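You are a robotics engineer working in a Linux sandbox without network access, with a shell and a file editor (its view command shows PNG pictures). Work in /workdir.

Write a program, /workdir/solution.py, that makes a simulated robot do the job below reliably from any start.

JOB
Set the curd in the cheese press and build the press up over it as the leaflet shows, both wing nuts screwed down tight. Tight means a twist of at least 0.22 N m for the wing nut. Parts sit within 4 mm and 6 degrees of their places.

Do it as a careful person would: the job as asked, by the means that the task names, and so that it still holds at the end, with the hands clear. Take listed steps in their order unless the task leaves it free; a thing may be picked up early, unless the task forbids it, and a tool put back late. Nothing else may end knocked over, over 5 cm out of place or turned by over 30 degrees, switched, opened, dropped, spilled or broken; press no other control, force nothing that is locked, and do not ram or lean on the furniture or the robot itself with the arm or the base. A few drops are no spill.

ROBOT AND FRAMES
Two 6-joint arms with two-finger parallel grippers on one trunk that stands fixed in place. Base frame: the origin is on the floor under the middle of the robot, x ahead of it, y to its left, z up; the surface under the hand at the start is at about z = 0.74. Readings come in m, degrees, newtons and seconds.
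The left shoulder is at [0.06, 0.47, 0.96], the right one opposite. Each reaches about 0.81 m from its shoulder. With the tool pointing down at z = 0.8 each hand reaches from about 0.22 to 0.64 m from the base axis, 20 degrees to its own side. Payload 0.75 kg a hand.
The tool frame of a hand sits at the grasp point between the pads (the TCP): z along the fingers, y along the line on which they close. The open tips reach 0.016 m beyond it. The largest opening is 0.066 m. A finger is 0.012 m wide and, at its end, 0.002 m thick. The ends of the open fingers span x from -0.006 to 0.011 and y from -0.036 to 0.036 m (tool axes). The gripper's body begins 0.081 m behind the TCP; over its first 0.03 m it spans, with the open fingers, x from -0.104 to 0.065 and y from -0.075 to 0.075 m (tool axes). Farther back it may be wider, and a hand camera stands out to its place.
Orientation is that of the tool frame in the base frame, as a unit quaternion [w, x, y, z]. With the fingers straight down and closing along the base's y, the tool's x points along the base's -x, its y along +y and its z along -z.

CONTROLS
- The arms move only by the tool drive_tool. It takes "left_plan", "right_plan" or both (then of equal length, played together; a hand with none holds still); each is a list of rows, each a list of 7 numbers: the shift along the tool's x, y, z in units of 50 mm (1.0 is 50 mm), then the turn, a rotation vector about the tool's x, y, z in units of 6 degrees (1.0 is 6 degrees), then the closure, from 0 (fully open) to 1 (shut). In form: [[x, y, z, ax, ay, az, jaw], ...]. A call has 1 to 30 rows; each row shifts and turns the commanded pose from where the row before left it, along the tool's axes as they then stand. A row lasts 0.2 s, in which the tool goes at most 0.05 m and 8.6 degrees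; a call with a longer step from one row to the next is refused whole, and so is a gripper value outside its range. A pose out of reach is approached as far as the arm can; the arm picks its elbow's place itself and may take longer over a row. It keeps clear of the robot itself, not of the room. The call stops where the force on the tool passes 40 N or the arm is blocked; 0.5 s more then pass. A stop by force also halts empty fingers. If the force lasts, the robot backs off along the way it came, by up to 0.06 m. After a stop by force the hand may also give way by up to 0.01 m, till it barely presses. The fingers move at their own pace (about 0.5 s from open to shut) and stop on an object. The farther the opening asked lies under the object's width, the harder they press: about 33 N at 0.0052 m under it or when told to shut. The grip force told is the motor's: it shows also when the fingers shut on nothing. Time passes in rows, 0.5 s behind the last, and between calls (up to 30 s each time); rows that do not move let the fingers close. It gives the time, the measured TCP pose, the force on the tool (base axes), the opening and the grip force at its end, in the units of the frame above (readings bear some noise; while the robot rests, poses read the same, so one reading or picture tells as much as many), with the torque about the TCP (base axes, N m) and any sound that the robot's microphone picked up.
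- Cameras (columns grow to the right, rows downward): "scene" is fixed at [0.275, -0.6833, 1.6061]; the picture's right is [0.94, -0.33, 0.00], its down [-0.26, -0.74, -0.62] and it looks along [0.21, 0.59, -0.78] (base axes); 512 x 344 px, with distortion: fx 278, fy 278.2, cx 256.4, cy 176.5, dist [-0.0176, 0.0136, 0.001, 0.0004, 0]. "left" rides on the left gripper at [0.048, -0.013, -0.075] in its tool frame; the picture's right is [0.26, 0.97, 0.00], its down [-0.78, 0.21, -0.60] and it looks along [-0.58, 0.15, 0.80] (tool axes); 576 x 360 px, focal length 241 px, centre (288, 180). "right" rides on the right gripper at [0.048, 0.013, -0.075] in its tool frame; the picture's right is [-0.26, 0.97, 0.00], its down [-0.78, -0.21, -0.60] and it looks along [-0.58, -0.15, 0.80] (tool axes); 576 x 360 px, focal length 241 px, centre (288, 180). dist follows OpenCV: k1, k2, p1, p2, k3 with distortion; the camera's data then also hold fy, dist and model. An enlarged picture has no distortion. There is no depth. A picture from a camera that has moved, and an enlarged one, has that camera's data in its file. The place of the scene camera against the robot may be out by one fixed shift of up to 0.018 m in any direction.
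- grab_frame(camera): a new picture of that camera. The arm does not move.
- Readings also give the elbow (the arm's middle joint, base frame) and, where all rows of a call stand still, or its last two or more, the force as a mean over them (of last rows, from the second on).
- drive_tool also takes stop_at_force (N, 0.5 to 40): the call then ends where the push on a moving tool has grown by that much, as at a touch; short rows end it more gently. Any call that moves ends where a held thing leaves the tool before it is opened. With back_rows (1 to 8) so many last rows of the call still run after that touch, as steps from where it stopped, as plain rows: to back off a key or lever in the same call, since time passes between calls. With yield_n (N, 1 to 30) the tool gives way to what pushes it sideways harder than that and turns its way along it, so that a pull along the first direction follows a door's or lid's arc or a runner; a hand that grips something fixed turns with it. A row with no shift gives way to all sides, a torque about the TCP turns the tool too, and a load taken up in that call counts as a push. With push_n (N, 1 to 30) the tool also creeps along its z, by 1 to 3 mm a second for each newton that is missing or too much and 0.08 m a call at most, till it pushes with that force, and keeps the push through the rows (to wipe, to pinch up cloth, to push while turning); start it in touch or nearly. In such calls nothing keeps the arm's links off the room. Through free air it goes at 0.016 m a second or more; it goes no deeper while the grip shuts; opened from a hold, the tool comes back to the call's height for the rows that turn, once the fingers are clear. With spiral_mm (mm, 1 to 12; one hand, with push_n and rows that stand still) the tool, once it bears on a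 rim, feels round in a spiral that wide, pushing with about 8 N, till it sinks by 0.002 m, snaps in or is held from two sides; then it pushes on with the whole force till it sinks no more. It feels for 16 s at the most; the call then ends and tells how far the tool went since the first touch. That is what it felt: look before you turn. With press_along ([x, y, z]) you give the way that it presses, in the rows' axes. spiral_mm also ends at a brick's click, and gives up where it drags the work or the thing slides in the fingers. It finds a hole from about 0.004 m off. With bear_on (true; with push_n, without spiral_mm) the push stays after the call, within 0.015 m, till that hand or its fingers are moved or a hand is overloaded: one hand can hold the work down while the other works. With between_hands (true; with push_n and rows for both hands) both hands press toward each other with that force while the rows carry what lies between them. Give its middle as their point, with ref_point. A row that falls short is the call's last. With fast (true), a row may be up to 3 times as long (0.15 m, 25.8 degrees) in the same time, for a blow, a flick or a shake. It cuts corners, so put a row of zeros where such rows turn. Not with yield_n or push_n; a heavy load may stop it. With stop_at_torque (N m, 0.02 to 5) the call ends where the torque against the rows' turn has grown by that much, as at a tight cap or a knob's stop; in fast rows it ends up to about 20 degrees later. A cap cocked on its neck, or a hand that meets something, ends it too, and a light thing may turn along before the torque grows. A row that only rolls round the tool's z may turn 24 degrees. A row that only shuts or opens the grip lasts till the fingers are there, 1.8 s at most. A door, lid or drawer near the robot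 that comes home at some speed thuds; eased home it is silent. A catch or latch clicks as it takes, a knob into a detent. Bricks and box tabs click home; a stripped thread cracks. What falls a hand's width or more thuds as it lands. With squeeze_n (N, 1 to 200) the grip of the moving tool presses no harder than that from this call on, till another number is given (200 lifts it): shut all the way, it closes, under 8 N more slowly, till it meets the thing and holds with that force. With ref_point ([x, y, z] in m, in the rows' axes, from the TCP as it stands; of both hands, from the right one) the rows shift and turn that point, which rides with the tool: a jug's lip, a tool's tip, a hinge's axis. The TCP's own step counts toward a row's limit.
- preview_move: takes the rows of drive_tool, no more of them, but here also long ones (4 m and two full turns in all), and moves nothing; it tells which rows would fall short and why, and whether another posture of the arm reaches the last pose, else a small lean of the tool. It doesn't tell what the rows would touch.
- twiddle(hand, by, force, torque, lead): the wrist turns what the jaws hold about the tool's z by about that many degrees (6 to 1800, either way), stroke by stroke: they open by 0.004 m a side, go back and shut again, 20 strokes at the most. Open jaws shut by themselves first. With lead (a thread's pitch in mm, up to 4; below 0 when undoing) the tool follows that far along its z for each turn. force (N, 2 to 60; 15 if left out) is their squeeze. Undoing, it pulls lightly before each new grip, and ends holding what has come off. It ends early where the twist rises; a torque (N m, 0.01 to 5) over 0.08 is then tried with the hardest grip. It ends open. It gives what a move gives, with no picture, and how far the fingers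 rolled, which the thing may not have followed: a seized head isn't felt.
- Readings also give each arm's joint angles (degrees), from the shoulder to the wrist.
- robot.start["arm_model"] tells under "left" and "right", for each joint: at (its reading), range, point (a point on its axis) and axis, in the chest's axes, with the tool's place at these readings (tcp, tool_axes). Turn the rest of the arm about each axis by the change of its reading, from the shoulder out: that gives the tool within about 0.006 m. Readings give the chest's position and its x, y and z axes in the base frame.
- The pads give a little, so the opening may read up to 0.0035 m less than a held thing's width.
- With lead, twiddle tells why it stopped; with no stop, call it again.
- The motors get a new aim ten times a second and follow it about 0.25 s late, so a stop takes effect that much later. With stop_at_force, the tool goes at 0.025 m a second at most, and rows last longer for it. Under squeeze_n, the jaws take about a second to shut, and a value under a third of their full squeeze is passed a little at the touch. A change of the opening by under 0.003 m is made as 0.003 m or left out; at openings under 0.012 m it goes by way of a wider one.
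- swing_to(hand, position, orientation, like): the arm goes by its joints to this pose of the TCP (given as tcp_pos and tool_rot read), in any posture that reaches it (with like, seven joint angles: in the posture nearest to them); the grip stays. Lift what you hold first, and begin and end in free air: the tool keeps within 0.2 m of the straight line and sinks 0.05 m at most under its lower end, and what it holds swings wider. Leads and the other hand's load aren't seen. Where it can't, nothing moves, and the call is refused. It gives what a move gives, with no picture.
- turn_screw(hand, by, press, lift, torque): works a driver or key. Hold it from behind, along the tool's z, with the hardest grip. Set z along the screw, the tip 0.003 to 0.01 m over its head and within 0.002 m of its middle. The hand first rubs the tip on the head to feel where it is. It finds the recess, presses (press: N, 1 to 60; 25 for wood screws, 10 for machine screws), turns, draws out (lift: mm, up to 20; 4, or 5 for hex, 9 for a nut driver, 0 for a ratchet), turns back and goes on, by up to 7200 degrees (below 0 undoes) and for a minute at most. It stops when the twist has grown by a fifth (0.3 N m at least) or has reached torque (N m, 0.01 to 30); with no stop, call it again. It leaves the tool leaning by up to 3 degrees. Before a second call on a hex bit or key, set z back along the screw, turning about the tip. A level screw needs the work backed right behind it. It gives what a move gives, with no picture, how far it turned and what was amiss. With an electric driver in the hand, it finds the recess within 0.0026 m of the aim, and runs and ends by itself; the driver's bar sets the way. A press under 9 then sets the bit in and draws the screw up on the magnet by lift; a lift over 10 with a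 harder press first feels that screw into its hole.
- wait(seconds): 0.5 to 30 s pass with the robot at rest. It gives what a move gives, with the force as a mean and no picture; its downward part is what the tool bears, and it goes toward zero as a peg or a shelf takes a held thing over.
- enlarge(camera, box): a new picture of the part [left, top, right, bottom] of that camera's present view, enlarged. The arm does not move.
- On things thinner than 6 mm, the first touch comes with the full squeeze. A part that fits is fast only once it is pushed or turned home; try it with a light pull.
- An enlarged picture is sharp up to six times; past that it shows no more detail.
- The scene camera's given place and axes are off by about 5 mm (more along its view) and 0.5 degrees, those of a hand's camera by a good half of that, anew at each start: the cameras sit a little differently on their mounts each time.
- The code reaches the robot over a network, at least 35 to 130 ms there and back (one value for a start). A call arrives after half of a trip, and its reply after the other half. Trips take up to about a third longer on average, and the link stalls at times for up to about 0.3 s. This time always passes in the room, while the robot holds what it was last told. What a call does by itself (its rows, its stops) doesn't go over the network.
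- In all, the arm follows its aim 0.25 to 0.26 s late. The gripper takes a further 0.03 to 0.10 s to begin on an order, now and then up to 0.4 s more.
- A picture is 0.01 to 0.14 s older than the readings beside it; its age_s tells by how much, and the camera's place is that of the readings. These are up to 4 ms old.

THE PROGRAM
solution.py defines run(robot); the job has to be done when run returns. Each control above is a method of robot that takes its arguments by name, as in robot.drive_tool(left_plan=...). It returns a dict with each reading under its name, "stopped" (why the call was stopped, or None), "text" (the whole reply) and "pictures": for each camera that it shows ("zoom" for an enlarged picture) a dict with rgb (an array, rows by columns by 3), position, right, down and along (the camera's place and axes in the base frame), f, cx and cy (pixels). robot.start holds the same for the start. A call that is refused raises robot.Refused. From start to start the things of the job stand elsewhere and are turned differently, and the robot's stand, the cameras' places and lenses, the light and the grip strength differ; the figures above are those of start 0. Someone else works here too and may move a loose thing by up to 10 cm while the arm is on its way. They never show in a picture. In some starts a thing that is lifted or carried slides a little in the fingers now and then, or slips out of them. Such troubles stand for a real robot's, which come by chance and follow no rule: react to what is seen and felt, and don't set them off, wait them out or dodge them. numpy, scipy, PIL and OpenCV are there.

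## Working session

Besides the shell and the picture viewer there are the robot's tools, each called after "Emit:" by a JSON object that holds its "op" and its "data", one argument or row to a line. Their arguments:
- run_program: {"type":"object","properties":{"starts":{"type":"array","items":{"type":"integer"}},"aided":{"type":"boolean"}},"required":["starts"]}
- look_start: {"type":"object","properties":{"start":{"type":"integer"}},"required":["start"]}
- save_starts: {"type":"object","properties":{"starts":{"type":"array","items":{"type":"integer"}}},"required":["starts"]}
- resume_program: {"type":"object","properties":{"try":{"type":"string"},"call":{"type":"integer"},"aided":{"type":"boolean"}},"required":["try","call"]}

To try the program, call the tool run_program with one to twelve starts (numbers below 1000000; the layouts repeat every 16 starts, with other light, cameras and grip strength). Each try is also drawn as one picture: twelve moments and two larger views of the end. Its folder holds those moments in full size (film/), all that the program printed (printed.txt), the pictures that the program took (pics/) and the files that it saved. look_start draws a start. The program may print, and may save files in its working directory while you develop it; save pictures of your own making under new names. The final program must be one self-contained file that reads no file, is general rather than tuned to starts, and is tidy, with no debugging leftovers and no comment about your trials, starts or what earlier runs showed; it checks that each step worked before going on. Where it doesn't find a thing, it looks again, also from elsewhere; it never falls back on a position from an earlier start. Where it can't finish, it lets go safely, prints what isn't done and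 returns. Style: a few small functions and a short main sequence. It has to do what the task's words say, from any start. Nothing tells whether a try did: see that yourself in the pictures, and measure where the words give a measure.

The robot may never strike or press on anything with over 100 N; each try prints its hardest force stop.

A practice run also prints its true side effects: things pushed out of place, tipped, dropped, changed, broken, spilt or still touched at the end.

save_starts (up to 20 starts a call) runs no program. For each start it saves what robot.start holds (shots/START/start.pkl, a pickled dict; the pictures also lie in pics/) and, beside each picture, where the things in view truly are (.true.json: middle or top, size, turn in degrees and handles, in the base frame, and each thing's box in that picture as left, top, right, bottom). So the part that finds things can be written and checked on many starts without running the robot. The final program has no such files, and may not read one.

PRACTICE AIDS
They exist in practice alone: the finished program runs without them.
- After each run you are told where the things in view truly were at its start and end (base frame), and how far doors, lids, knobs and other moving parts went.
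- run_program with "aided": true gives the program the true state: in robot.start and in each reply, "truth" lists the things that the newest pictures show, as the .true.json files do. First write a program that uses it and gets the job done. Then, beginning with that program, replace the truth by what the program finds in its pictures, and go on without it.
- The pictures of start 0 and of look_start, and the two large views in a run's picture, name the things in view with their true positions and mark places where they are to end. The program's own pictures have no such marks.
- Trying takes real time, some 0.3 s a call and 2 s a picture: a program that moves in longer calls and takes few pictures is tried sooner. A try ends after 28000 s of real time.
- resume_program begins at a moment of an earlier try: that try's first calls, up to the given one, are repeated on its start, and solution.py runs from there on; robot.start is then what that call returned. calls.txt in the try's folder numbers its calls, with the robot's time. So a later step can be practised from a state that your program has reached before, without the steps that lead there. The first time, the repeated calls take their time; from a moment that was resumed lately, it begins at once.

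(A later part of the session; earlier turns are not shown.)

```bash
cd /workdir; cat > solution.py <<'EOF'
import numpy as np
from PIL import Image
def run(robot):
    def z(cam, box, name):
        r = robot.enlarge(camera=cam, box=box)
        p = r['pictures']['zoom']
        print(name, {k:(v if k!='rgb' else v.shape) for k,v in p.items()})
        print(r['text'])
        print(r.keys())
    z('scene',[290,135,440,290],'leaf')
    z('scene',[170,110,330,240],'mid')
    z('right',[170,225,390,360],'leaf')
    z('right',[280,225,380,320],'leaf')
    z('right',[190,235,300,330],'leaf')
    z('right',[370,180,420,220],'nut')
    z('right',[290,100,400,230],'rod')
    z('right',[195,150,285,240],'washer')
    z('left',[160,150,290,260],'hoop')
EOF
python3 - <<'EOF'
import json,glob
from PIL import Image
ims=[Image.open(f'/workdir/shots/{i}/pics/000_scene.png') for i in range(16)]
W=Image.new('RGB',(512*4,344*4))
for i,im in enumerate(ims): W.paste(im,((i%4)*512,(i//4)*344))
W.save('/workdir/pics/all_scene.png')
for i in range(16):
    d=json.load(open(f'/workdir/shots/{i}/pics/000_scene.true.json'))
    print(i, open(f'/workdir/shots/{i}/pics/000_scene.json').read())
    for t in d['things']: print('   ',t['name'],t['centre'],t['size'],t['yaw'],t['tilt'],t['foot_top_z'], 'box' in t)
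EOF
```

```text
0 {"position": [0.275, -0.6833, 1.6061], "right": [0.9429, -0.3332, 0.0], "down": [-0.2607, -0.7378, -0.6227], "along": [0.2075, 0.5871, -0.7825], "f": 278.0, "cx": 256.4, "cy": 176.5, "fy": 278.2, "dist": [-0.0176, 0.0136, 0.001, 0.0004, 0], "model": "radial", "age_s": 0.086}
    press base [0.425, -0.034, 0.857] [0.26, 0.17, 0.233] -95.0 0 [0.74, 0.973] True
    whey dish [0.323, 0.253, 0.752] [0.14, 0.14, 0.024] 163.0 0 [0.74, 0.764] True
    curd hoop [0.631, 0.119, 0.777] [0.098, 0.098, 0.075] -166.0 0 [0.74, 0.815] True
    round follower [0.601, 0.397, 0.756] [0.089, 0.089, 0.032] 79.0 0 [0.74, 0.772] True
    pusher block [0.238, 0.01, 0.762] [0.044, 0.042, 0.045] -37.0 0 [0.74, 0.785] True
    cross bar [0.226, -0.338, 0.749] [0.236, 0.034, 0.018] -80.0 0 [0.74, 0.758] True
    coil spring [0.553, -0.181, 0.76] [0.018, 0.018, 0.04] -81.0 0 [0.74, 0.78] True
    coil spring [0.598, -0.303, 0.76] [0.018, 0.018, 0.04] -8.0 0 [0.74, 0.78] True
    cross bar [0.348, -0.36, 0.749] [0.236, 0.034, 0.018] -85.0 0 [0.74, 0.758] True
    brass washer [0.505, -0.347, 0.757] [0.026, 0.026, 0.003] -73.0 0 [0.756, 0.759] True
    brass washer [0.521, -0.4, 0.757] [0.026, 0.026, 0.003] -73.0 0 [0.756, 0.759] True
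    wing nut [0.587, -0.033, 0.748] [0.041, 0.017, 0.021] 37.0 90 [0.74, 0.757] True
    wing nut [0.251, -0.112, 0.748] [0.041, 0.017, 0.021] 26.0 90 [0.74, 0.757] True
    press parts board [0.475, -0.335, 0.751] [0.22, 0.1, 0.022] -73.0 0 [0.74, 0.762] True
1 {"position": [0.2059, -0.6378, 1.6187], "right": [0.9391, -0.3437, 0.0], "down": [-0.2865, -0.7827, -0.5525], "along": [0.1899, 0.5189, -0.8335], "f": 332.5, "cx": 256.4, "cy": 176.5, "fy": 332.7, "dist": [-0.0176, 0.0136, 0.001, 0.0004, 0], "model": "radial", "age_s": 0.107}
    press base [0.392, -0.069, 0.857] [0.26, 0.17, 0.233] -86.0 0 [0.74, 0.973] True
    whey dish [0.271, 0.181, 0.752] [0.14, 0.14, 0.024] -89.0 0 [0.74, 0.764] True
    curd hoop [0.587, 0.068, 0.777] [0.098, 0.098, 0.075] 99.0 0 [0.74, 0.815] True
    round follower [0.373, 0.335, 0.756] [0.089, 0.089, 0.032] -43.0 0 [0.74, 0.772] True
    pusher block [0.231, 0.355, 0.762] [0.044, 0.042, 0.045] -173.0 0 [0.74, 0.785] True
    cross bar [0.224, -0.275, 0.749] [0.236, 0.034, 0.018] -93.0 0 [0.74, 0.758] True
    coil spring [0.541, -0.06, 0.76] [0.018, 0.018, 0.04] -9.0 0 [0.74, 0.78] True
    coil spring [0.524, -0.023, 0.76] [0.018, 0.018, 0.04] 0.0 0 [0.74, 0.78] True
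    cross bar [0.284, -0.36, 0.749] [0.236, 0.034, 0.018] -89.0 0 [0.74, 0.758] True
    brass washer [0.449, -0.36, 0.757] [0.026, 0.026, 0.003] -84.0 0 [0.756, 0.759] True
    brass washer [0.454, -0.415, 0.757] [0.026, 0.026, 0.003] -84.0 0 [0.756, 0.759] True
    wing nut [0.42, -0.496, 0.748] [0.041, 0.017, 0.021] -109.0 90 [0.74, 0.757] True
    wing nut [0.381, -0.299, 0.756] [0.041, 0.017, 0.021] 10.0 90 [0.748, 0.765] True
    press parts board [0.422, -0.343, 0.751] [0.22, 0.1, 0.022] -84.0 0 [0.74, 0.762] True
    leaflet [0.69, -0.277, 0.873] [0.42, 0.193, 0.265] -87.0 0 [0.74, 1.005] True
2 {"position": [-0.0635, -0.6071, 1.5295], "right": [0.7689, -0.6393, 0.0], "down": [-0.4322, -0.5198, -0.7368], "along": [0.4711, 0.5666, -0.6761], "f": 367.0, "cx": 256.4, "cy": 176.5, "fy": 367.2, "dist": [-0.0176, 0.0136, 0.001, 0.0004, 0], "model": "radial", "age_s": 0.062}
    press base [0.456, -0.005, 0.857] [0.26, 0.17, 0.233] 98.0 0 [0.74, 0.973] True
    whey dish [0.314, 0.252, 0.752] [0.14, 0.14, 0.024] -79.0 0 [0.74, 0.764] True
    curd hoop [0.497, 0.244, 0.777] [0.098, 0.098, 0.075] -53.0 0 [0.74, 0.815] True
    round follower [0.486, 0.405, 0.756] [0.089, 0.089, 0.032] 93.0 0 [0.74, 0.772] True
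    pusher block [0.367, 0.461, 0.762] [0.044, 0.042, 0.045] 46.0 0 [0.74, 0.785] True
    cross bar [0.306, -0.266, 0.749] [0.236, 0.034, 0.018] -92.0 0 [0.74, 0.758] True
    coil spring [0.224, -0.128, 0.76] [0.018, 0.018, 0.04] 169.0 0 [0.74, 0.78] True
    coil spring [0.572, -0.232, 0.76] [0.018, 0.018, 0.04] 12.0 0 [0.74, 0.78] True
    cross bar [0.257, 0.017, 0.749] [0.236, 0.034, 0.018] -84.0 0 [0.74, 0.758] True
    brass washer [0.451, -0.342, 0.757] [0.026, 0.026, 0.003] -85.0 0 [0.756, 0.759] True
    brass washer [0.456, -0.397, 0.757] [0.026, 0.026, 0.003] -85.0 0 [0.756, 0.759] True
    wing nut [0.546, -0.317, 0.748] [0.041, 0.017, 0.021] 51.0 90 [0.74, 0.757] True
    wing nut [0.366, -0.396, 0.747] [0.041, 0.017, 0.021] -118.0 123 [0.735, 0.76] True
    press parts board [0.424, -0.324, 0.751] [0.22, 0.1, 0.022] -85.0 0 [0.74, 0.762] True
    leaflet [0.723, -0.205, 0.873] [0.42, 0.193, 0.265] -91.0 0 [0.74, 1.005] True
3 {"position": [0.2505, -0.5969, 1.6719], "right": [0.927, -0.375, 0.0], "down": [-0.3031, -0.7495, -0.5886], "along": [0.2207, 0.5456, -0.8084], "f": 303.8, "cx": 256.4, "cy": 176.5, "fy": 303.9, "dist": [-0.0176, 0.0136, 0.001, 0.0004, 0], "model": "radial", "age_s": 0.08}
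    press base [0.393, 0.031, 0.857] [0.26, 0.17, 0.233] -93.0 0 [0.74, 0.973] True
    whey dish [0.28, 0.263, 0.752] [0.14, 0.14, 0.024] -91.0 0 [0.74, 0.764] True
    curd hoop [0.58, 0.236, 0.777] [0.098, 0.098, 0.075] 161.0 0 [0.74, 0.815] True
    round follower [0.522, 0.427, 0.756] [0.089, 0.089, 0.032] 103.0 0 [0.74, 0.772] True
    pusher block [0.325, 0.443, 0.762] [0.044, 0.042, 0.045] 125.0 0 [0.74, 0.785] True
    cross bar [0.269, -0.268, 0.749] [0.236, 0.034, 0.018] -86.0 0 [0.74, 0.758] True
    coil spring [0.579, -0.141, 0.76] [0.018, 0.018, 0.04] -81.0 0 [0.74, 0.78] True
    coil spring [0.232, 0.04, 0.76] [0.018, 0.018, 0.04] 133.0 0 [0.74, 0.78] True
    cross bar [0.351, -0.269, 0.749] [0.236, 0.034, 0.018] -96.0 0 [0.74, 0.758] True
    brass washer [0.487, -0.249, 0.757] [0.026, 0.026, 0.003] -90.0 0 [0.756, 0.759] True
    brass washer [0.487, -0.304, 0.757] [0.026, 0.026, 0.003] -90.0 0 [0.756, 0.759] True
    wing nut [0.529, -0.194, 0.748] [0.041, 0.017, 0.021] 144.0 90 [0.74, 0.757] True
    wing nut [0.568, -0.353, 0.748] [0.041, 0.017, 0.021] 42.0 90 [0.74, 0.757] True
    press parts board [0.463, -0.228, 0.751] [0.22, 0.1, 0.022] -90.0 0 [0.74, 0.762] True
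    leaflet [0.73, -0.301, 0.873] [0.42, 0.193, 0.265] -88.0 0 [0.74, 1.005] True
4 {"position": [0.018, -0.6107, 1.9969], "right": [0.747, -0.6648, 0.0], "down": [-0.5592, -0.6283, -0.5408], "along": [0.3596, 0.404, -0.8411], "f": 396.0, "cx": 256.4, "cy": 176.5, "fy": 396.2, "dist": [-0.0176, 0.0136, 0.001, 0.0004, 0], "model": "radial", "age_s": 0.116}
    press base [0.37, 0.042, 0.857] [0.26, 0.17, 0.233] -92.0 0 [0.74, 0.973] True
    whey dish [0.386, 0.283, 0.752] [0.14, 0.14, 0.024] -108.0 0 [0.74, 0.764] True
    curd hoop [0.699, 0.184, 0.777] [0.098, 0.098, 0.075] 28.0 0 [0.74, 0.815] True
    round follower [0.649, 0.397, 0.756] [0.089, 0.089, 0.032] 118.0 0 [0.74, 0.772] True
    pusher block [0.352, 0.422, 0.762] [0.044, 0.042, 0.045] -2.0 0 [0.74, 0.785] True
    cross bar [0.278, -0.291, 0.749] [0.236, 0.034, 0.018] 85.0 0 [0.74, 0.758] True
    coil spring [0.449, -0.34, 0.76] [0.018, 0.018, 0.04] -82.0 0 [0.74, 0.78] True
    coil spring [0.628, 0.024, 0.76] [0.018, 0.018, 0.04] -82.0 0 [0.74, 0.78] True
    cross bar [0.372, -0.234, 0.749] [0.236, 0.034, 0.018] -75.0 0 [0.74, 0.758] True
    brass washer [0.584, -0.244, 0.757] [0.026, 0.026, 0.003] -87.0 0 [0.756, 0.759] True
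    brass washer [0.587, -0.299, 0.757] [0.026, 0.026, 0.003] -87.0 0 [0.756, 0.759] True
    wing nut [0.45, -0.393, 0.748] [0.041, 0.017, 0.021] 155.0 90 [0.74, 0.757] True
    wing nut [0.5, -0.029, 0.748] [0.041, 0.017, 0.021] -172.0 90 [0.74, 0.757] True
    press parts board [0.558, -0.226, 0.751] [0.22, 0.1, 0.022] -87.0 0 [0.74, 0.762] True
5 {"position": [0.0813, -0.6022, 1.6387], "right": [0.8654, -0.5012, 0.0], "down": [-0.3895, -0.6725, -0.6293], "along": [0.3154, 0.5445, -0.7772], "f": 323.7, "cx": 256.4, "cy": 176.5, "fy": 323.8, "dist": [-0.0176, 0.0136, 0.001, 0.0004, 0], "model": "radial", "age_s": 0.062}
    press base [0.424, 0.018, 0.857] [0.26, 0.17, 0.233] -88.0 0 [0.74, 0.973] True
    whey dish [0.303, 0.245, 0.752] [0.14, 0.14, 0.024] -90.0 0 [0.74, 0.764] True
    curd hoop [0.554, 0.229, 0.777] [0.098, 0.098, 0.075] -97.0 0 [0.74, 0.815] True
    round follower [0.508, 0.378, 0.756] [0.089, 0.089, 0.032] 179.0 0 [0.74, 0.772] True
    pusher block [0.303, 0.407, 0.762] [0.044, 0.042, 0.045] -141.0 0 [0.74, 0.785] True
    cross bar [0.249, -0.256, 0.749] [0.236, 0.034, 0.018] 110.0 0 [0.74, 0.758] True
    coil spring [0.24, 0.002, 0.76] [0.018, 0.018, 0.04] 114.0 0 [0.74, 0.78] True
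    coil spring [0.551, -0.268, 0.76] [0.018, 0.018, 0.04] 60.0 0 [0.74, 0.78] True
    cross bar [0.353, -0.301, 0.749] [0.236, 0.034, 0.018] -88.0 0 [0.74, 0.758] True
    brass washer [0.49, -0.305, 0.757] [0.026, 0.026, 0.003] -90.0 0 [0.756, 0.759] True
    brass washer [0.49, -0.36, 0.757] [0.026, 0.026, 0.003] -90.0 0 [0.756, 0.759] True
    wing nut [0.512, -0.189, 0.756] [0.041, 0.017, 0.021] -140.0 90 [0.748, 0.765] True
    wing nut [0.549, -0.407, 0.748] [0.041, 0.017, 0.021] -112.0 90 [0.74, 0.757] True
    press parts board [0.465, -0.285, 0.751] [0.22, 0.1, 0.022] -90.0 0 [0.74, 0.762] True
    leaflet [0.711, -0.237, 0.873] [0.42, 0.193, 0.265] -82.0 0 [0.74, 1.005] True
6 {"position": [-0.252, 0.6992, 1.1957], "right": [-0.702, -0.7122, 0.0], "down": [-0.2758, 0.2718, -0.922], "along": [0.6566, -0.6472, -0.3872], "f": 443.7, "cx": 256.4, "cy": 176.5, "fy": 443.9, "dist": [-0.0176, 0.0136, 0.001, 0.0004, 0], "model": "radial", "age_s": 0.031}
    press base [0.422, -0.016, 0.857] [0.26, 0.17, 0.233] -88.0 0 [0.74, 0.973] True
    whey dish [0.301, 0.243, 0.752] [0.14, 0.14, 0.024] -82.0 0 [0.74, 0.764] False
    curd hoop [0.521, 0.227, 0.777] [0.098, 0.098, 0.075] -126.0 0 [0.74, 0.815] True
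    round follower [0.55, 0.373, 0.756] [0.089, 0.089, 0.032] 162.0 0 [0.74, 0.772] True
    pusher block [0.283, 0.508, 0.762] [0.044, 0.042, 0.045] 166.0 0 [0.74, 0.785] True
    cross bar [0.255, -0.059, 0.749] [0.236, 0.034, 0.018] 113.0 0 [0.74, 0.758] True
    coil spring [0.419, -0.379, 0.768] [0.018, 0.018, 0.04] -97.0 0 [0.748, 0.788] True
    cross bar [0.329, -0.317, 0.749] [0.236, 0.034, 0.018] -79.0 0 [0.74, 0.758] True
    brass washer [0.49, -0.305, 0.757] [0.026, 0.026, 0.003] -90.0 0 [0.756, 0.759] True
    brass washer [0.49, -0.36, 0.757] [0.026, 0.026, 0.003] -90.0 0 [0.756, 0.759] True
    wing nut [0.532, -0.43, 0.748] [0.041, 0.017, 0.021] -46.0 90 [0.74, 0.757] True
    wing nut [0.549, -0.254, 0.748] [0.041, 0.017, 0.021] 102.0 90 [0.74, 0.757] True
    press parts board [0.465, -0.285, 0.751] [0.22, 0.1, 0.022] -90.0 0 [0.74, 0.762] True
    leaflet [0.741, -0.27, 0.873] [0.42, 0.193, 0.265] -87.0 0 [0.74, 1.005] True
7 {"position": [0.112, -0.535, 1.6133], "right": [0.8141, -0.5807, 0.0], "down": [-0.4523, -0.6341, -0.6272], "along": [0.3642, 0.5106, -0.7789], "f": 325.2, "cx": 256.4, "cy": 176.5, "fy": 325.3, "dist": [-0.0176, 0.0136, 0.001, 0.0004, 0], "model": "radial", "age_s": 0.037}
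    press base [0.465, 0.05, 0.857] [0.26, 0.17, 0.233] -90.0 0 [0.74, 0.973] True
    whey dish [0.344, 0.277, 0.752] [0.14, 0.14, 0.024] 96.0 0 [0.74, 0.764] True
    curd hoop [0.652, 0.079, 0.777] [0.098, 0.098, 0.075] -15.0 0 [0.74, 0.815] True
    round follower [0.446, 0.463, 0.756] [0.089, 0.089, 0.032] 115.0 0 [0.74, 0.772] True
    pusher block [0.301, 0.424, 0.762] [0.044, 0.042, 0.045] -61.0 0 [0.74, 0.785] True
    cross bar [0.306, -0.166, 0.749] [0.236, 0.034, 0.018] 89.0 0 [0.74, 0.758] True
    coil spring [0.496, -0.373, 0.76] [0.018, 0.018, 0.04] -56.0 0 [0.74, 0.78] True
    coil spring [0.607, -0.068, 0.76] [0.018, 0.018, 0.04] 17.0 0 [0.74, 0.78] False
    cross bar [0.383, -0.278, 0.749] [0.236, 0.034, 0.018] -102.0 0 [0.74, 0.758] True
    brass washer [0.553, -0.244, 0.757] [0.026, 0.026, 0.003] -86.0 0 [0.756, 0.759] True
    brass washer [0.557, -0.299, 0.757] [0.026, 0.026, 0.003] -86.0 0 [0.756, 0.759] True
    wing nut [0.589, -0.373, 0.748] [0.041, 0.017, 0.021] -23.0 90 [0.74, 0.757] True
    press parts board [0.527, -0.226, 0.751] [0.22, 0.1, 0.022] -86.0 0 [0.74, 0.762] True
    leaflet [0.762, -0.272, 0.873] [0.42, 0.193, 0.265] -90.0 0 [0.74, 1.005] True
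8 {"position": [0.1679, -0.4937, 1.6941], "right": [0.8688, -0.4951, 0.0], "down": [-0.4114, -0.7219, -0.5564], "along": [0.2755, 0.4834, -0.8309], "f": 328.0, "cx": 256.4, "cy": 176.5, "fy": 328.1, "dist": [-0.0176, 0.0136, 0.001, 0.0004, 0], "model": "radial", "age_s": 0.049}
    press base [0.435, 0.047, 0.857] [0.26, 0.17, 0.233] -91.0 0 [0.74, 0.973] True
    whey dish [0.397, 0.295, 0.752] [0.14, 0.14, 0.024] -85.0 0 [0.74, 0.764] True
    curd hoop [0.664, 0.076, 0.777] [0.098, 0.098, 0.075] 11.0 0 [0.74, 0.815] True
    round follower [0.663, 0.306, 0.756] [0.089, 0.089, 0.032] -111.0 0 [0.74, 0.772] True
    pusher block [0.377, 0.435, 0.762] [0.044, 0.042, 0.045] 148.0 0 [0.74, 0.785] True
    cross bar [0.265, -0.201, 0.749] [0.236, 0.034, 0.018] -95.0 0 [0.74, 0.758] True
    coil spring [0.3, 0.123, 0.76] [0.018, 0.018, 0.04] -129.0 0 [0.74, 0.78] False
    coil spring [0.605, -0.173, 0.76] [0.018, 0.018, 0.04] -10.0 0 [0.74, 0.78] True
    cross bar [0.404, -0.251, 0.749] [0.236, 0.034, 0.018] -96.0 0 [0.74, 0.758] True
    brass washer [0.535, -0.282, 0.757] [0.026, 0.026, 0.003] -86.0 0 [0.756, 0.759] True
    brass washer [0.539, -0.337, 0.757] [0.026, 0.026, 0.003] -86.0 0 [0.756, 0.759] True
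    wing nut [0.613, -0.101, 0.748] [0.041, 0.017, 0.021] 23.0 90 [0.74, 0.757] True
    wing nut [0.482, -0.274, 0.756] [0.041, 0.017, 0.021] -90.0 90 [0.748, 0.765] True
    press parts board [0.509, -0.264, 0.751] [0.22, 0.1, 0.022] -86.0 0 [0.74, 0.762] True
9 {"position": [-0.2322, 0.6511, 1.8306], "right": [-0.753, -0.658, 0.0], "down": [-0.4829, 0.5526, -0.6793], "along": [0.447, -0.5115, -0.7339], "f": 457.8, "cx": 256.4, "cy": 176.5, "fy": 458.1, "dist": [-0.0176, 0.0136, 0.001, 0.0004, 0], "model": "radial", "age_s": 0.068}
    press base [0.358, -0.091, 0.857] [0.26, 0.17, 0.233] -97.0 0 [0.74, 0.973] True
    whey dish [0.336, 0.14, 0.752] [0.14, 0.14, 0.024] -88.0 0 [0.74, 0.764] True
    curd hoop [0.569, 0.177, 0.777] [0.098, 0.098, 0.075] 17.0 0 [0.74, 0.815] True
    round follower [0.323, 0.323, 0.756] [0.089, 0.089, 0.032] -149.0 0 [0.74, 0.772] True
    pusher block [0.567, 0.059, 0.762] [0.044, 0.042, 0.045] -168.0 0 [0.74, 0.785] True
    cross bar [0.232, -0.419, 0.749] [0.236, 0.034, 0.018] -91.0 0 [0.74, 0.758] True
    coil spring [0.506, -0.293, 0.76] [0.018, 0.018, 0.04] 95.0 0 [0.74, 0.78] True
    coil spring [0.409, -0.534, 0.76] [0.018, 0.018, 0.04] 14.0 0 [0.74, 0.78] True
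    cross bar [0.304, -0.428, 0.749] [0.236, 0.034, 0.018] -90.0 0 [0.74, 0.758] True
    brass washer [0.436, -0.398, 0.757] [0.026, 0.026, 0.003] -90.0 0 [0.756, 0.759] True
    brass washer [0.436, -0.453, 0.757] [0.026, 0.026, 0.003] -90.0 0 [0.756, 0.759] True
    wing nut [0.352, -0.5, 0.748] [0.041, 0.017, 0.021] -91.0 90 [0.734, 0.762] True
    wing nut [0.383, -0.396, 0.756] [0.041, 0.017, 0.021] 176.0 90 [0.748, 0.765] True
    press parts board [0.411, -0.378, 0.751] [0.22, 0.1, 0.022] -90.0 0 [0.74, 0.762] True
    leaflet [0.651, -0.388, 0.873] [0.42, 0.193, 0.265] -97.0 0 [0.74, 1.005] True
10 {"position": [-0.2194, -0.5921, 1.8871], "right": [0.7136, -0.7006, 0.0], "down": [-0.5622, -0.5726, -0.5967], "along": [0.418, 0.4258, -0.8025], "f": 457.8, "cx": 256.4, "cy": 176.5, "fy": 458.1, "dist": [-0.0176, 0.0136, 0.001, 0.0004, 0], "model": "radial", "age_s": 0.102}
    press base [0.364, 0.0, 0.857] [0.26, 0.17, 0.233] -111.0 0 [0.74, 0.973] True
    whey dish [0.294, 0.246, 0.752] [0.14, 0.14, 0.024] -91.0 0 [0.74, 0.764] True
    curd hoop [0.658, 0.076, 0.777] [0.098, 0.098, 0.075] 41.0 0 [0.74, 0.815] True
    round follower [0.376, 0.48, 0.756] [0.089, 0.089, 0.032] 54.0 0 [0.74, 0.772] True
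    pusher block [0.564, 0.206, 0.762] [0.044, 0.042, 0.045] 143.0 0 [0.74, 0.785] True
    cross bar [0.273, -0.303, 0.749] [0.236, 0.034, 0.018] -75.0 0 [0.74, 0.758] True
    coil spring [0.542, -0.168, 0.76] [0.018, 0.018, 0.04] 58.0 0 [0.74, 0.78] True
    coil spring [0.573, -0.281, 0.76] [0.018, 0.018, 0.04] -150.0 0 [0.74, 0.78] True
    cross bar [0.363, -0.297, 0.749] [0.236, 0.034, 0.018] -90.0 0 [0.74, 0.758] True
    brass washer [0.479, -0.304, 0.757] [0.026, 0.026, 0.003] -87.0 0 [0.756, 0.759] True
    brass washer [0.482, -0.359, 0.757] [0.026, 0.026, 0.003] -87.0 0 [0.756, 0.759] True
    wing nut [0.55, -0.234, 0.748] [0.041, 0.017, 0.021] -18.0 90 [0.74, 0.757] True
    wing nut [0.547, -0.057, 0.748] [0.041, 0.017, 0.021] 129.0 90 [0.74, 0.757] False
    press parts board [0.453, -0.285, 0.751] [0.22, 0.1, 0.022] -87.0 0 [0.74, 0.762] True
    leaflet [0.718, -0.232, 0.873] [0.42, 0.193, 0.265] -88.0 0 [0.74, 1.005] True
11 {"position": [-0.2653, -0.7105, 1.3953], "right": [0.6814, -0.7319, 0.0], "down": [-0.4103, -0.382, -0.8281], "along": [0.6061, 0.5642, -0.5606], "f": 357.7, "cx": 256.4, "cy": 176.5, "fy": 357.9, "dist": [-0.0176, 0.0136, 0.001, 0.0004, 0], "model": "radial", "age_s": 0.08}
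    press base [0.356, -0.102, 0.857] [0.26, 0.17, 0.233] -23.0 0 [0.74, 0.973] True
    whey dish [0.301, 0.155, 0.752] [0.14, 0.14, 0.024] 91.0 0 [0.74, 0.764] True
    curd hoop [0.527, 0.185, 0.777] [0.098, 0.098, 0.075] -8.0 0 [0.74, 0.815] True
    round follower [0.284, 0.301, 0.756] [0.089, 0.089, 0.032] -163.0 0 [0.74, 0.772] True
    pusher block [0.447, 0.317, 0.762] [0.044, 0.042, 0.045] 4.0 0 [0.74, 0.785] True
    cross bar [0.275, -0.404, 0.749] [0.236, 0.034, 0.018] 87.0 0 [0.74, 0.758] True
    coil spring [0.538, -0.212, 0.76] [0.018, 0.018, 0.04] -78.0 0 [0.74, 0.78] True
    cross bar [0.351, -0.379, 0.749] [0.236, 0.034, 0.018] -90.0 0 [0.74, 0.758] True
    brass washer [0.489, -0.414, 0.757] [0.026, 0.026, 0.003] -97.0 0 [0.756, 0.759] True
    brass washer [0.483, -0.469, 0.757] [0.026, 0.026, 0.003] -97.0 0 [0.756, 0.759] True
    wing nut [0.585, -0.436, 0.748] [0.041, 0.017, 0.021] -65.0 90 [0.74, 0.757] True
    wing nut [0.542, -0.258, 0.748] [0.041, 0.017, 0.021] -2.0 90 [0.74, 0.757] True
    press parts board [0.467, -0.391, 0.751] [0.22, 0.1, 0.022] -97.0 0 [0.74, 0.762] True
    leaflet [0.735, -0.409, 0.873] [0.42, 0.193, 0.265] -95.0 0 [0.74, 1.005] True
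12 {"position": [-0.1507, 0.5044, 1.9926], "right": [-0.6967, -0.7174, 0.0], "down": [-0.5967, 0.5794, -0.5552], "along": [0.3983, -0.3868, -0.8317], "f": 453.5, "cx": 256.4, "cy": 176.5, "fy": 453.7, "dist": [-0.0176, 0.0136, 0.001, 0.0004, 0], "model": "radial", "age_s": 0.029}
    press base [0.548, 0.032, 0.857] [0.26, 0.17, 0.233] 7.0 0 [0.74, 0.973] True
    whey dish [0.28, 0.254, 0.752] [0.14, 0.14, 0.024] -88.0 0 [0.74, 0.764] True
    curd hoop [0.501, 0.22, 0.777] [0.098, 0.098, 0.075] 18.0 0 [0.74, 0.815] True
    round follower [0.415, 0.411, 0.756] [0.089, 0.089, 0.032] -43.0 0 [0.74, 0.772] True
    pusher block [0.23, 0.009, 0.762] [0.044, 0.042, 0.045] -117.0 0 [0.74, 0.785] True
    cross bar [0.396, -0.117, 0.749] [0.236, 0.034, 0.018] -3.0 0 [0.74, 0.758] True
    coil spring [0.467, -0.455, 0.76] [0.018, 0.018, 0.04] 24.0 0 [0.74, 0.78] True
    cross bar [0.317, -0.351, 0.749] [0.236, 0.034, 0.018] 79.0 0 [0.74, 0.758] True
    brass washer [0.49, -0.305, 0.757] [0.026, 0.026, 0.003] -90.0 0 [0.756, 0.759] True
    brass washer [0.49, -0.36, 0.757] [0.026, 0.026, 0.003] -90.0 0 [0.756, 0.759] True
    wing nut [0.327, 0.045, 0.748] [0.041, 0.017, 0.021] 160.0 90 [0.74, 0.757] True
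    wing nut [0.407, -0.425, 0.748] [0.041, 0.017, 0.021] 110.0 90 [0.74, 0.757] True
    press parts board [0.465, -0.285, 0.751] [0.22, 0.1, 0.022] -90.0 0 [0.74, 0.762] True
13 {"position": [0.2409, 0.8022, 1.5216], "right": [-0.9151, -0.4032, 0.0], "down": [-0.286, 0.6491, -0.7049], "along": [0.2842, -0.645, -0.7093], "f": 329.5, "cx": 256.4, "cy": 176.5, "fy": 329.6, "dist": [-0.0176, 0.0136, 0.001, 0.0004, 0], "model": "radial", "age_s": 0.121}
    press base [0.382, -0.022, 0.857] [0.26, 0.17, 0.233] 92.0 0 [0.74, 0.973] True
    whey dish [0.314, 0.249, 0.752] [0.14, 0.14, 0.024] -97.0 0 [0.74, 0.764] True
    curd hoop [0.643, 0.228, 0.777] [0.098, 0.098, 0.075] 32.0 0 [0.74, 0.815] True
    round follower [0.645, 0.44, 0.756] [0.089, 0.089, 0.032] -75.0 0 [0.74, 0.772] True
    pusher block [0.329, 0.476, 0.762] [0.044, 0.042, 0.045] -19.0 0 [0.74, 0.785] True
    cross bar [0.329, -0.331, 0.749] [0.236, 0.034, 0.018] -79.0 0 [0.74, 0.758] True
    coil spring [0.511, 0.032, 0.76] [0.018, 0.018, 0.04] 87.0 0 [0.74, 0.78] True
    coil spring [0.445, -0.331, 0.757] [0.018, 0.018, 0.04] -43.0 62 [0.737, 0.776] True
    cross bar [0.409, -0.3, 0.749] [0.236, 0.034, 0.018] -92.0 0 [0.74, 0.758] True
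    brass washer [0.54, -0.305, 0.757] [0.026, 0.026, 0.003] -90.0 0 [0.756, 0.759] True
    brass washer [0.54, -0.36, 0.757] [0.026, 0.026, 0.003] -90.0 0 [0.756, 0.759] True
    wing nut [0.573, 0.04, 0.748] [0.041, 0.017, 0.021] -146.0 90 [0.74, 0.757] True
    press parts board [0.515, -0.285, 0.751] [0.22, 0.1, 0.022] -90.0 0 [0.74, 0.762] True
14 {"position": [0.1497, -0.0675, 1.9012], "right": [0.4123, -0.9111, 0.0], "down": [-0.8692, -0.3933, -0.2998], "along": [0.2731, 0.1236, -0.954], "f": 361.0, "cx": 256.4, "cy": 176.5, "fy": 361.2, "dist": [-0.0176, 0.0136, 0.001, 0.0004, 0], "model": "radial", "age_s": 0.017}
    press base [0.461, 0.036, 0.857] [0.26, 0.17, 0.233] -18.0 0 [0.74, 0.973] True
    whey dish [0.301, 0.331, 0.752] [0.14, 0.14, 0.024] -85.0 0 [0.74, 0.764] True
    curd hoop [0.528, 0.254, 0.777] [0.098, 0.098, 0.075] -78.0 0 [0.74, 0.815] True
    round follower [0.555, 0.509, 0.756] [0.089, 0.089, 0.032] -15.0 0 [0.74, 0.772] True
    pusher block [0.27, 0.514, 0.762] [0.044, 0.042, 0.045] -178.0 0 [0.74, 0.785] True
    cross bar [0.268, -0.269, 0.749] [0.236, 0.034, 0.018] 77.0 0 [0.74, 0.758] True
    coil spring [0.263, 0.105, 0.76] [0.018, 0.018, 0.04] 65.0 0 [0.74, 0.78] True
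    coil spring [0.262, -0.014, 0.76] [0.018, 0.018, 0.04] 138.0 0 [0.74, 0.78] True
    cross bar [0.36, -0.24, 0.749] [0.236, 0.034, 0.018] -90.0 0 [0.74, 0.758] True
    brass washer [0.49, -0.255, 0.757] [0.026, 0.026, 0.003] -90.0 0 [0.756, 0.759] True
    brass washer [0.49, -0.31, 0.757] [0.026, 0.026, 0.003] -90.0 0 [0.756, 0.759] True
    wing nut [0.409, -0.242, 0.748] [0.041, 0.017, 0.021] 49.0 90 [0.734, 0.762] True
    wing nut [0.549, -0.157, 0.748] [0.041, 0.017, 0.021] 179.0 90 [0.74, 0.757] True
    press parts board [0.465, -0.235, 0.751] [0.22, 0.1, 0.022] -90.0 0 [0.74, 0.762] True
    leaflet [0.743, -0.216, 0.873] [0.42, 0.193, 0.265] -91.0 0 [0.74, 1.005] True
15 {"position": [-0.2666, 0.7274, 1.8378], "right": [-0.6618, -0.7497, 0.0], "down": [-0.5162, 0.4557, -0.7252], "along": [0.5437, -0.4799, -0.6886], "f": 457.8, "cx": 256.4, "cy": 176.5, "fy": 458.1, "dist": [-0.0176, 0.0136, 0.001, 0.0004, 0], "model": "radial", "age_s": 0.014}
    press base [0.473, -0.001, 0.857] [0.26, 0.17, 0.233] -94.0 0 [0.74, 0.973] True
    whey dish [0.372, 0.24, 0.752] [0.14, 0.14, 0.024] -81.0 0 [0.74, 0.764] True
    curd hoop [0.688, 0.126, 0.777] [0.098, 0.098, 0.075] -81.0 0 [0.74, 0.815] True
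    round follower [0.638, 0.302, 0.756] [0.089, 0.089, 0.032] 177.0 0 [0.74, 0.772] True
    pusher block [0.536, 0.501, 0.762] [0.044, 0.042, 0.045] 128.0 0 [0.74, 0.785] True
    cross bar [0.298, -0.19, 0.749] [0.236, 0.034, 0.018] 81.0 0 [0.74, 0.758] True
    coil spring [0.305, -0.008, 0.76] [0.018, 0.018, 0.04] -39.0 0 [0.74, 0.78] True
    coil spring [0.6, -0.041, 0.76] [0.018, 0.018, 0.04] -48.0 0 [0.74, 0.78] True
    cross bar [0.399, -0.312, 0.749] [0.236, 0.034, 0.018] -83.0 0 [0.74, 0.758] True
    brass washer [0.545, -0.308, 0.757] [0.026, 0.026, 0.003] -81.0 0 [0.756, 0.759] True
    brass washer [0.554, -0.363, 0.757] [0.026, 0.026, 0.003] -81.0 0 [0.756, 0.759] True
    wing nut [0.549, -0.414, 0.748] [0.041, 0.017, 0.021] -59.0 90 [0.734, 0.762] True
    wing nut [0.476, -0.315, 0.756] [0.041, 0.017, 0.021] -105.0 90 [0.748, 0.765] True
    press parts board [0.517, -0.292, 0.751] [0.22, 0.1, 0.022] -81.0 0 [0.74, 0.762] True
    leaflet [0.757, -0.24, 0.873] [0.42, 0.193, 0.265] -84.0 0 [0.74, 1.005] True
```

Emit:
{"op": "run_program", "data": {
  "starts": [0],
  "aided": true
}}

```text
start 0: the program ran to its end; ended at 1 s after 9 calls; force stops 0; side effects: none; picture: runs/002_start0/film.png
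truly, at the start (base frame, m): press base middle [0.425, -0.034, 0.857], turned -95.0 degrees; whey dish middle [0.323, 0.253, 0.752], turned 163.0 degrees; curd hoop middle [0.631, 0.119, 0.777], turned -166.0 degrees; round follower middle [0.601, 0.397, 0.756], turned 79.0 degrees; pusher block middle [0.238, 0.01, 0.762], turned -37.0 degrees; cross bar middle [0.226, -0.338, 0.749], turned -80.0 degrees; coil spring middle [0.553, -0.181, 0.76], turned -81.0 degrees; coil spring middle [0.598, -0.303, 0.76], turned -8.0 degrees; cross bar middle [0.348, -0.36, 0.749], turned -85.0 degrees; brass washer middle [0.505, -0.347, 0.757], turned -73.0 degrees; brass washer middle [0.521, -0.4, 0.757], turned -73.0 degrees; wing nut middle [0.587, -0.033, 0.748], turned 37.0 degrees; wing nut middle [0.251, -0.112, 0.748], turned 26.0 degrees; press parts board middle [0.475, -0.335, 0.751], turned -73.0 degrees
truly, at the end (base frame, m): press base middle [0.425, -0.034, 0.857], turned -95.0 degrees; whey dish middle [0.323, 0.253, 0.752], turned 163.0 degrees; curd hoop middle [0.631, 0.119, 0.777], turned -166.0 degrees; round follower middle [0.601, 0.397, 0.756], turned 79.0 degrees; pusher block middle [0.238, 0.01, 0.762], turned -37.0 degrees; cross bar middle [0.226, -0.338, 0.749], turned -80.0 degrees; coil spring middle [0.553, -0.181, 0.76], turned -81.0 degrees; coil spring middle [0.598, -0.303, 0.76], turned -8.0 degrees; cross bar middle [0.348, -0.36, 0.749], turned -85.0 degrees; brass washer middle [0.505, -0.347, 0.757], turned -73.0 degrees; brass washer middle [0.521, -0.4, 0.757], turned -73.0 degrees; wing nut middle [0.587, -0.033, 0.748], turned 37.0 degrees; wing nut middle [0.251, -0.112, 0.748], turned 26.0 degrees; press parts board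 middle [0.475, -0.335, 0.751], turned -73.0 degrees
cx and cy of its own', 'truth', 'pictures'])
leaf {'position': array([ 0.2716, -0.138 ,  1.107 ]), 'right': array([ 0.2517,  0.9675, -0.0223]), 'down': array([ 0.784 , -0.1903,  0.5909]), 'along': array([ 0.5674, -0.1662, -0.8065]), 'f': 914.5, 'cx': 128.8, 'cy': -170.5, 'age_s': 0.079, 'rgb': (360, 576, 3)}
3.79 times; it has an f, cx and cy of its own
dict_keys(['stopped', 'text', '3.79 times; it has an f, cx and cy of its own', 'truth', 'pictures'])
leaf {'position': array([ 0.2716, -0.138 ,  1.107 ]), 'right': array([ 0.2517,  0.9675, -0.0226]), 'down': array([ 0.784 , -0.1901,  0.5909]), 'along': array([ 0.5674, -0.1665, -0.8065]), 'f': 914.5, 'cx': 450.9, 'cy': -208.4, 'age_s': 0.082, 'rgb': (360, 576, 3)}
3.79 times; it has an f, cx and cy of its own
dict_keys(['stopped', 'text', '3.79 times; it has an f, cx and cy of its own', 'truth', 'pictures'])
nut {'position': array([ 0.2716, -0.138 ,  1.107 ]), 'right': array([ 0.2517,  0.9675, -0.0227]), 'down': array([ 0.784 , -0.1901,  0.591 ]), 'along': array([ 0.5674, -0.1666, -0.8065]), 'f': 2172.0, 'cx': -675.0, 'cy': 0.0, 'age_s': 0.062, 'rgb': (360, 576, 3)}
9.00 times; it has an f, cx and cy of its own
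dict_keys(['stopped', 'text', '9.00 times; it has an f, cx and cy of its own', 'truth', 'pictures'])
rod {'position': array([ 0.2716, -0.138 ,  1.107 ]), 'right': array([ 0.2517,  0.9675, -0.0228]), 'down': array([ 0.784, -0.19 ,  0.591]), 'along': array([ 0.5674, -0.1666, -0.8064]), 'f': 668.3, 'cx': 130.2, 'cy': 221.5, 'age_s': 0.088, 'rgb': (360, 576, 3)}
2.77 times; it has an f, cx and cy of its own
dict_keys(['stopped', 'text', '2.77 times; it has an f, cx and cy of its own', 'truth', 'pictures'])
washer {'position': array([ 0.2716, -0.138 ,  1.107 ]), 'right': array([ 0.2517,  0.9675, -0.0228]), 'down': array([ 0.784, -0.19 ,  0.591]), 'along': array([ 0.5674, -0.1666, -0.8064]), 'f': 965.3, 'cx': 480.0, 'cy': 120.0, 'age_s': 0.091, 'rgb': (360, 576, 3)}
4.00 times; it has an f, cx and cy of its own
dict_keys(['stopped', 'text', '4.00 times; it has an f, cx and cy of its own', 'truth', 'pictures'])
hoop {'position': array([0.2257, 0.0816, 1.1268]), 'right': array([-0.2534,  0.9672,  0.0195]), 'down': array([0.7835, 0.1933, 0.5905]), 'along': array([ 0.5674,  0.1649, -0.8068]), 'f': 789.8, 'cx': 494.2, 'cy': 98.2, 'age_s': 0.077, 'rgb': (360, 576, 3)}
3.27 times; it has an f, cx and cy of its own
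dict_keys(['stopped', 'text', '3.27 times; it has an f, cx and cy of its own', 'truth', 'pictures'])
```

View /workdir/pics/all_scene.png

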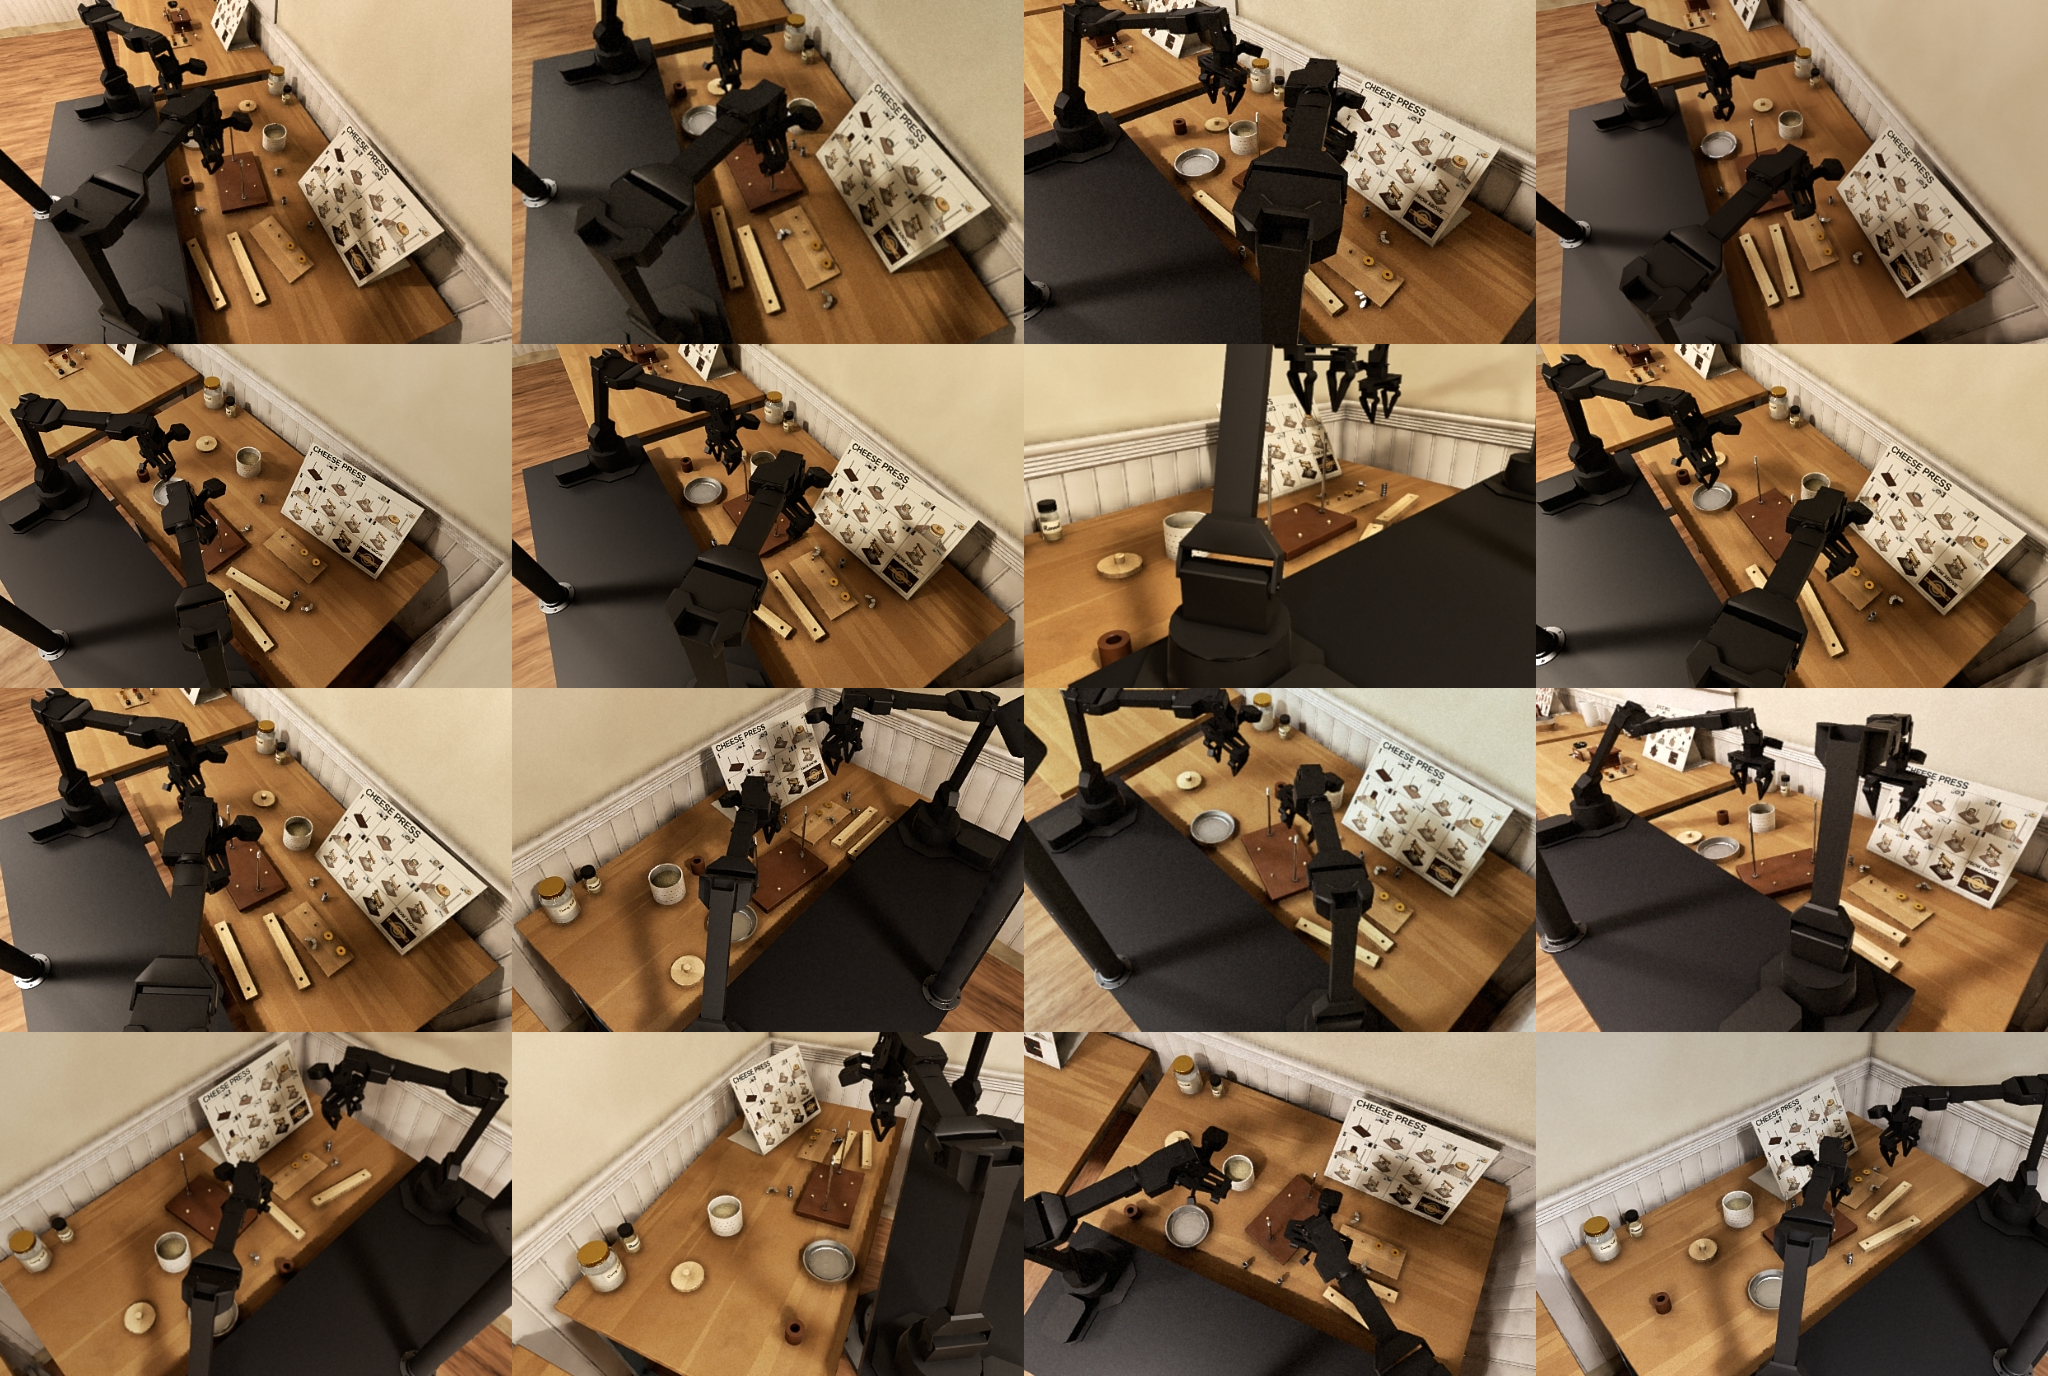

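```bash
cd /workdir; ls -R runs | head -70; cat runs/002_start0/calls.txt; python3 - <<'EOF'
import glob
from PIL import Image
fs=sorted(glob.glob('/workdir/runs/002_start0/pics/*zoom*.png'))
print(fs)
W=Image.new('RGB',(576*3,360*3))
for i,f in enumerate(fs): W.paste(Image.open(f),((i%3)*576,(i//3)*360))
W.save('/workdir/pics/m.png')
EOF
```

```text
runs:
002_start0

runs/002_start0:
calls.txt
film
film.png
pics
printed.txt
solution.py

runs/002_start0/film:
00_0s.png
01_0s.png
02_0s.png
03_0s.png
04_0s.png
05_0s.png
06_1s.png
07_1s.png
08_1s.png
09_1s.png
10_1s.png
11_1s.png

runs/002_start0/pics:
000_left.json
000_left.png
000_right.json
000_right.png
000_scene.json
000_scene.png
001_zoom.json
001_zoom.png
002_zoom.json
002_zoom.png
003_zoom.json
003_zoom.png
004_zoom.json
004_zoom.png
005_zoom.json
005_zoom.png
006_zoom.json
006_zoom.png
007_zoom.json
007_zoom.png
008_zoom.json
008_zoom.png
009_zoom.json
009_zoom.png
1 0.1 s enlarge
2 0.1 s enlarge
3 0.2 s enlarge
4 0.3 s enlarge
5 0.4 s enlarge
6 0.5 s enlarge
7 0.5 s enlarge
8 0.6 s enlarge
9 0.7 s enlarge
['/workdir/runs/002_start0/pics/001_zoom.png', '/workdir/runs/002_start0/pics/002_zoom.png', '/workdir/runs/002_start0/pics/003_zoom.png', '/workdir/runs/002_start0/pics/004_zoom.png', '/workdir/runs/002_start0/pics/005_zoom.png', '/workdir/runs/002_start0/pics/006_zoom.png', '/workdir/runs/002_start0/pics/007_zoom.png', '/workdir/runs/002_start0/pics/008_zoom.png', '/workdir/runs/002_start0/pics/009_zoom.png']
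```

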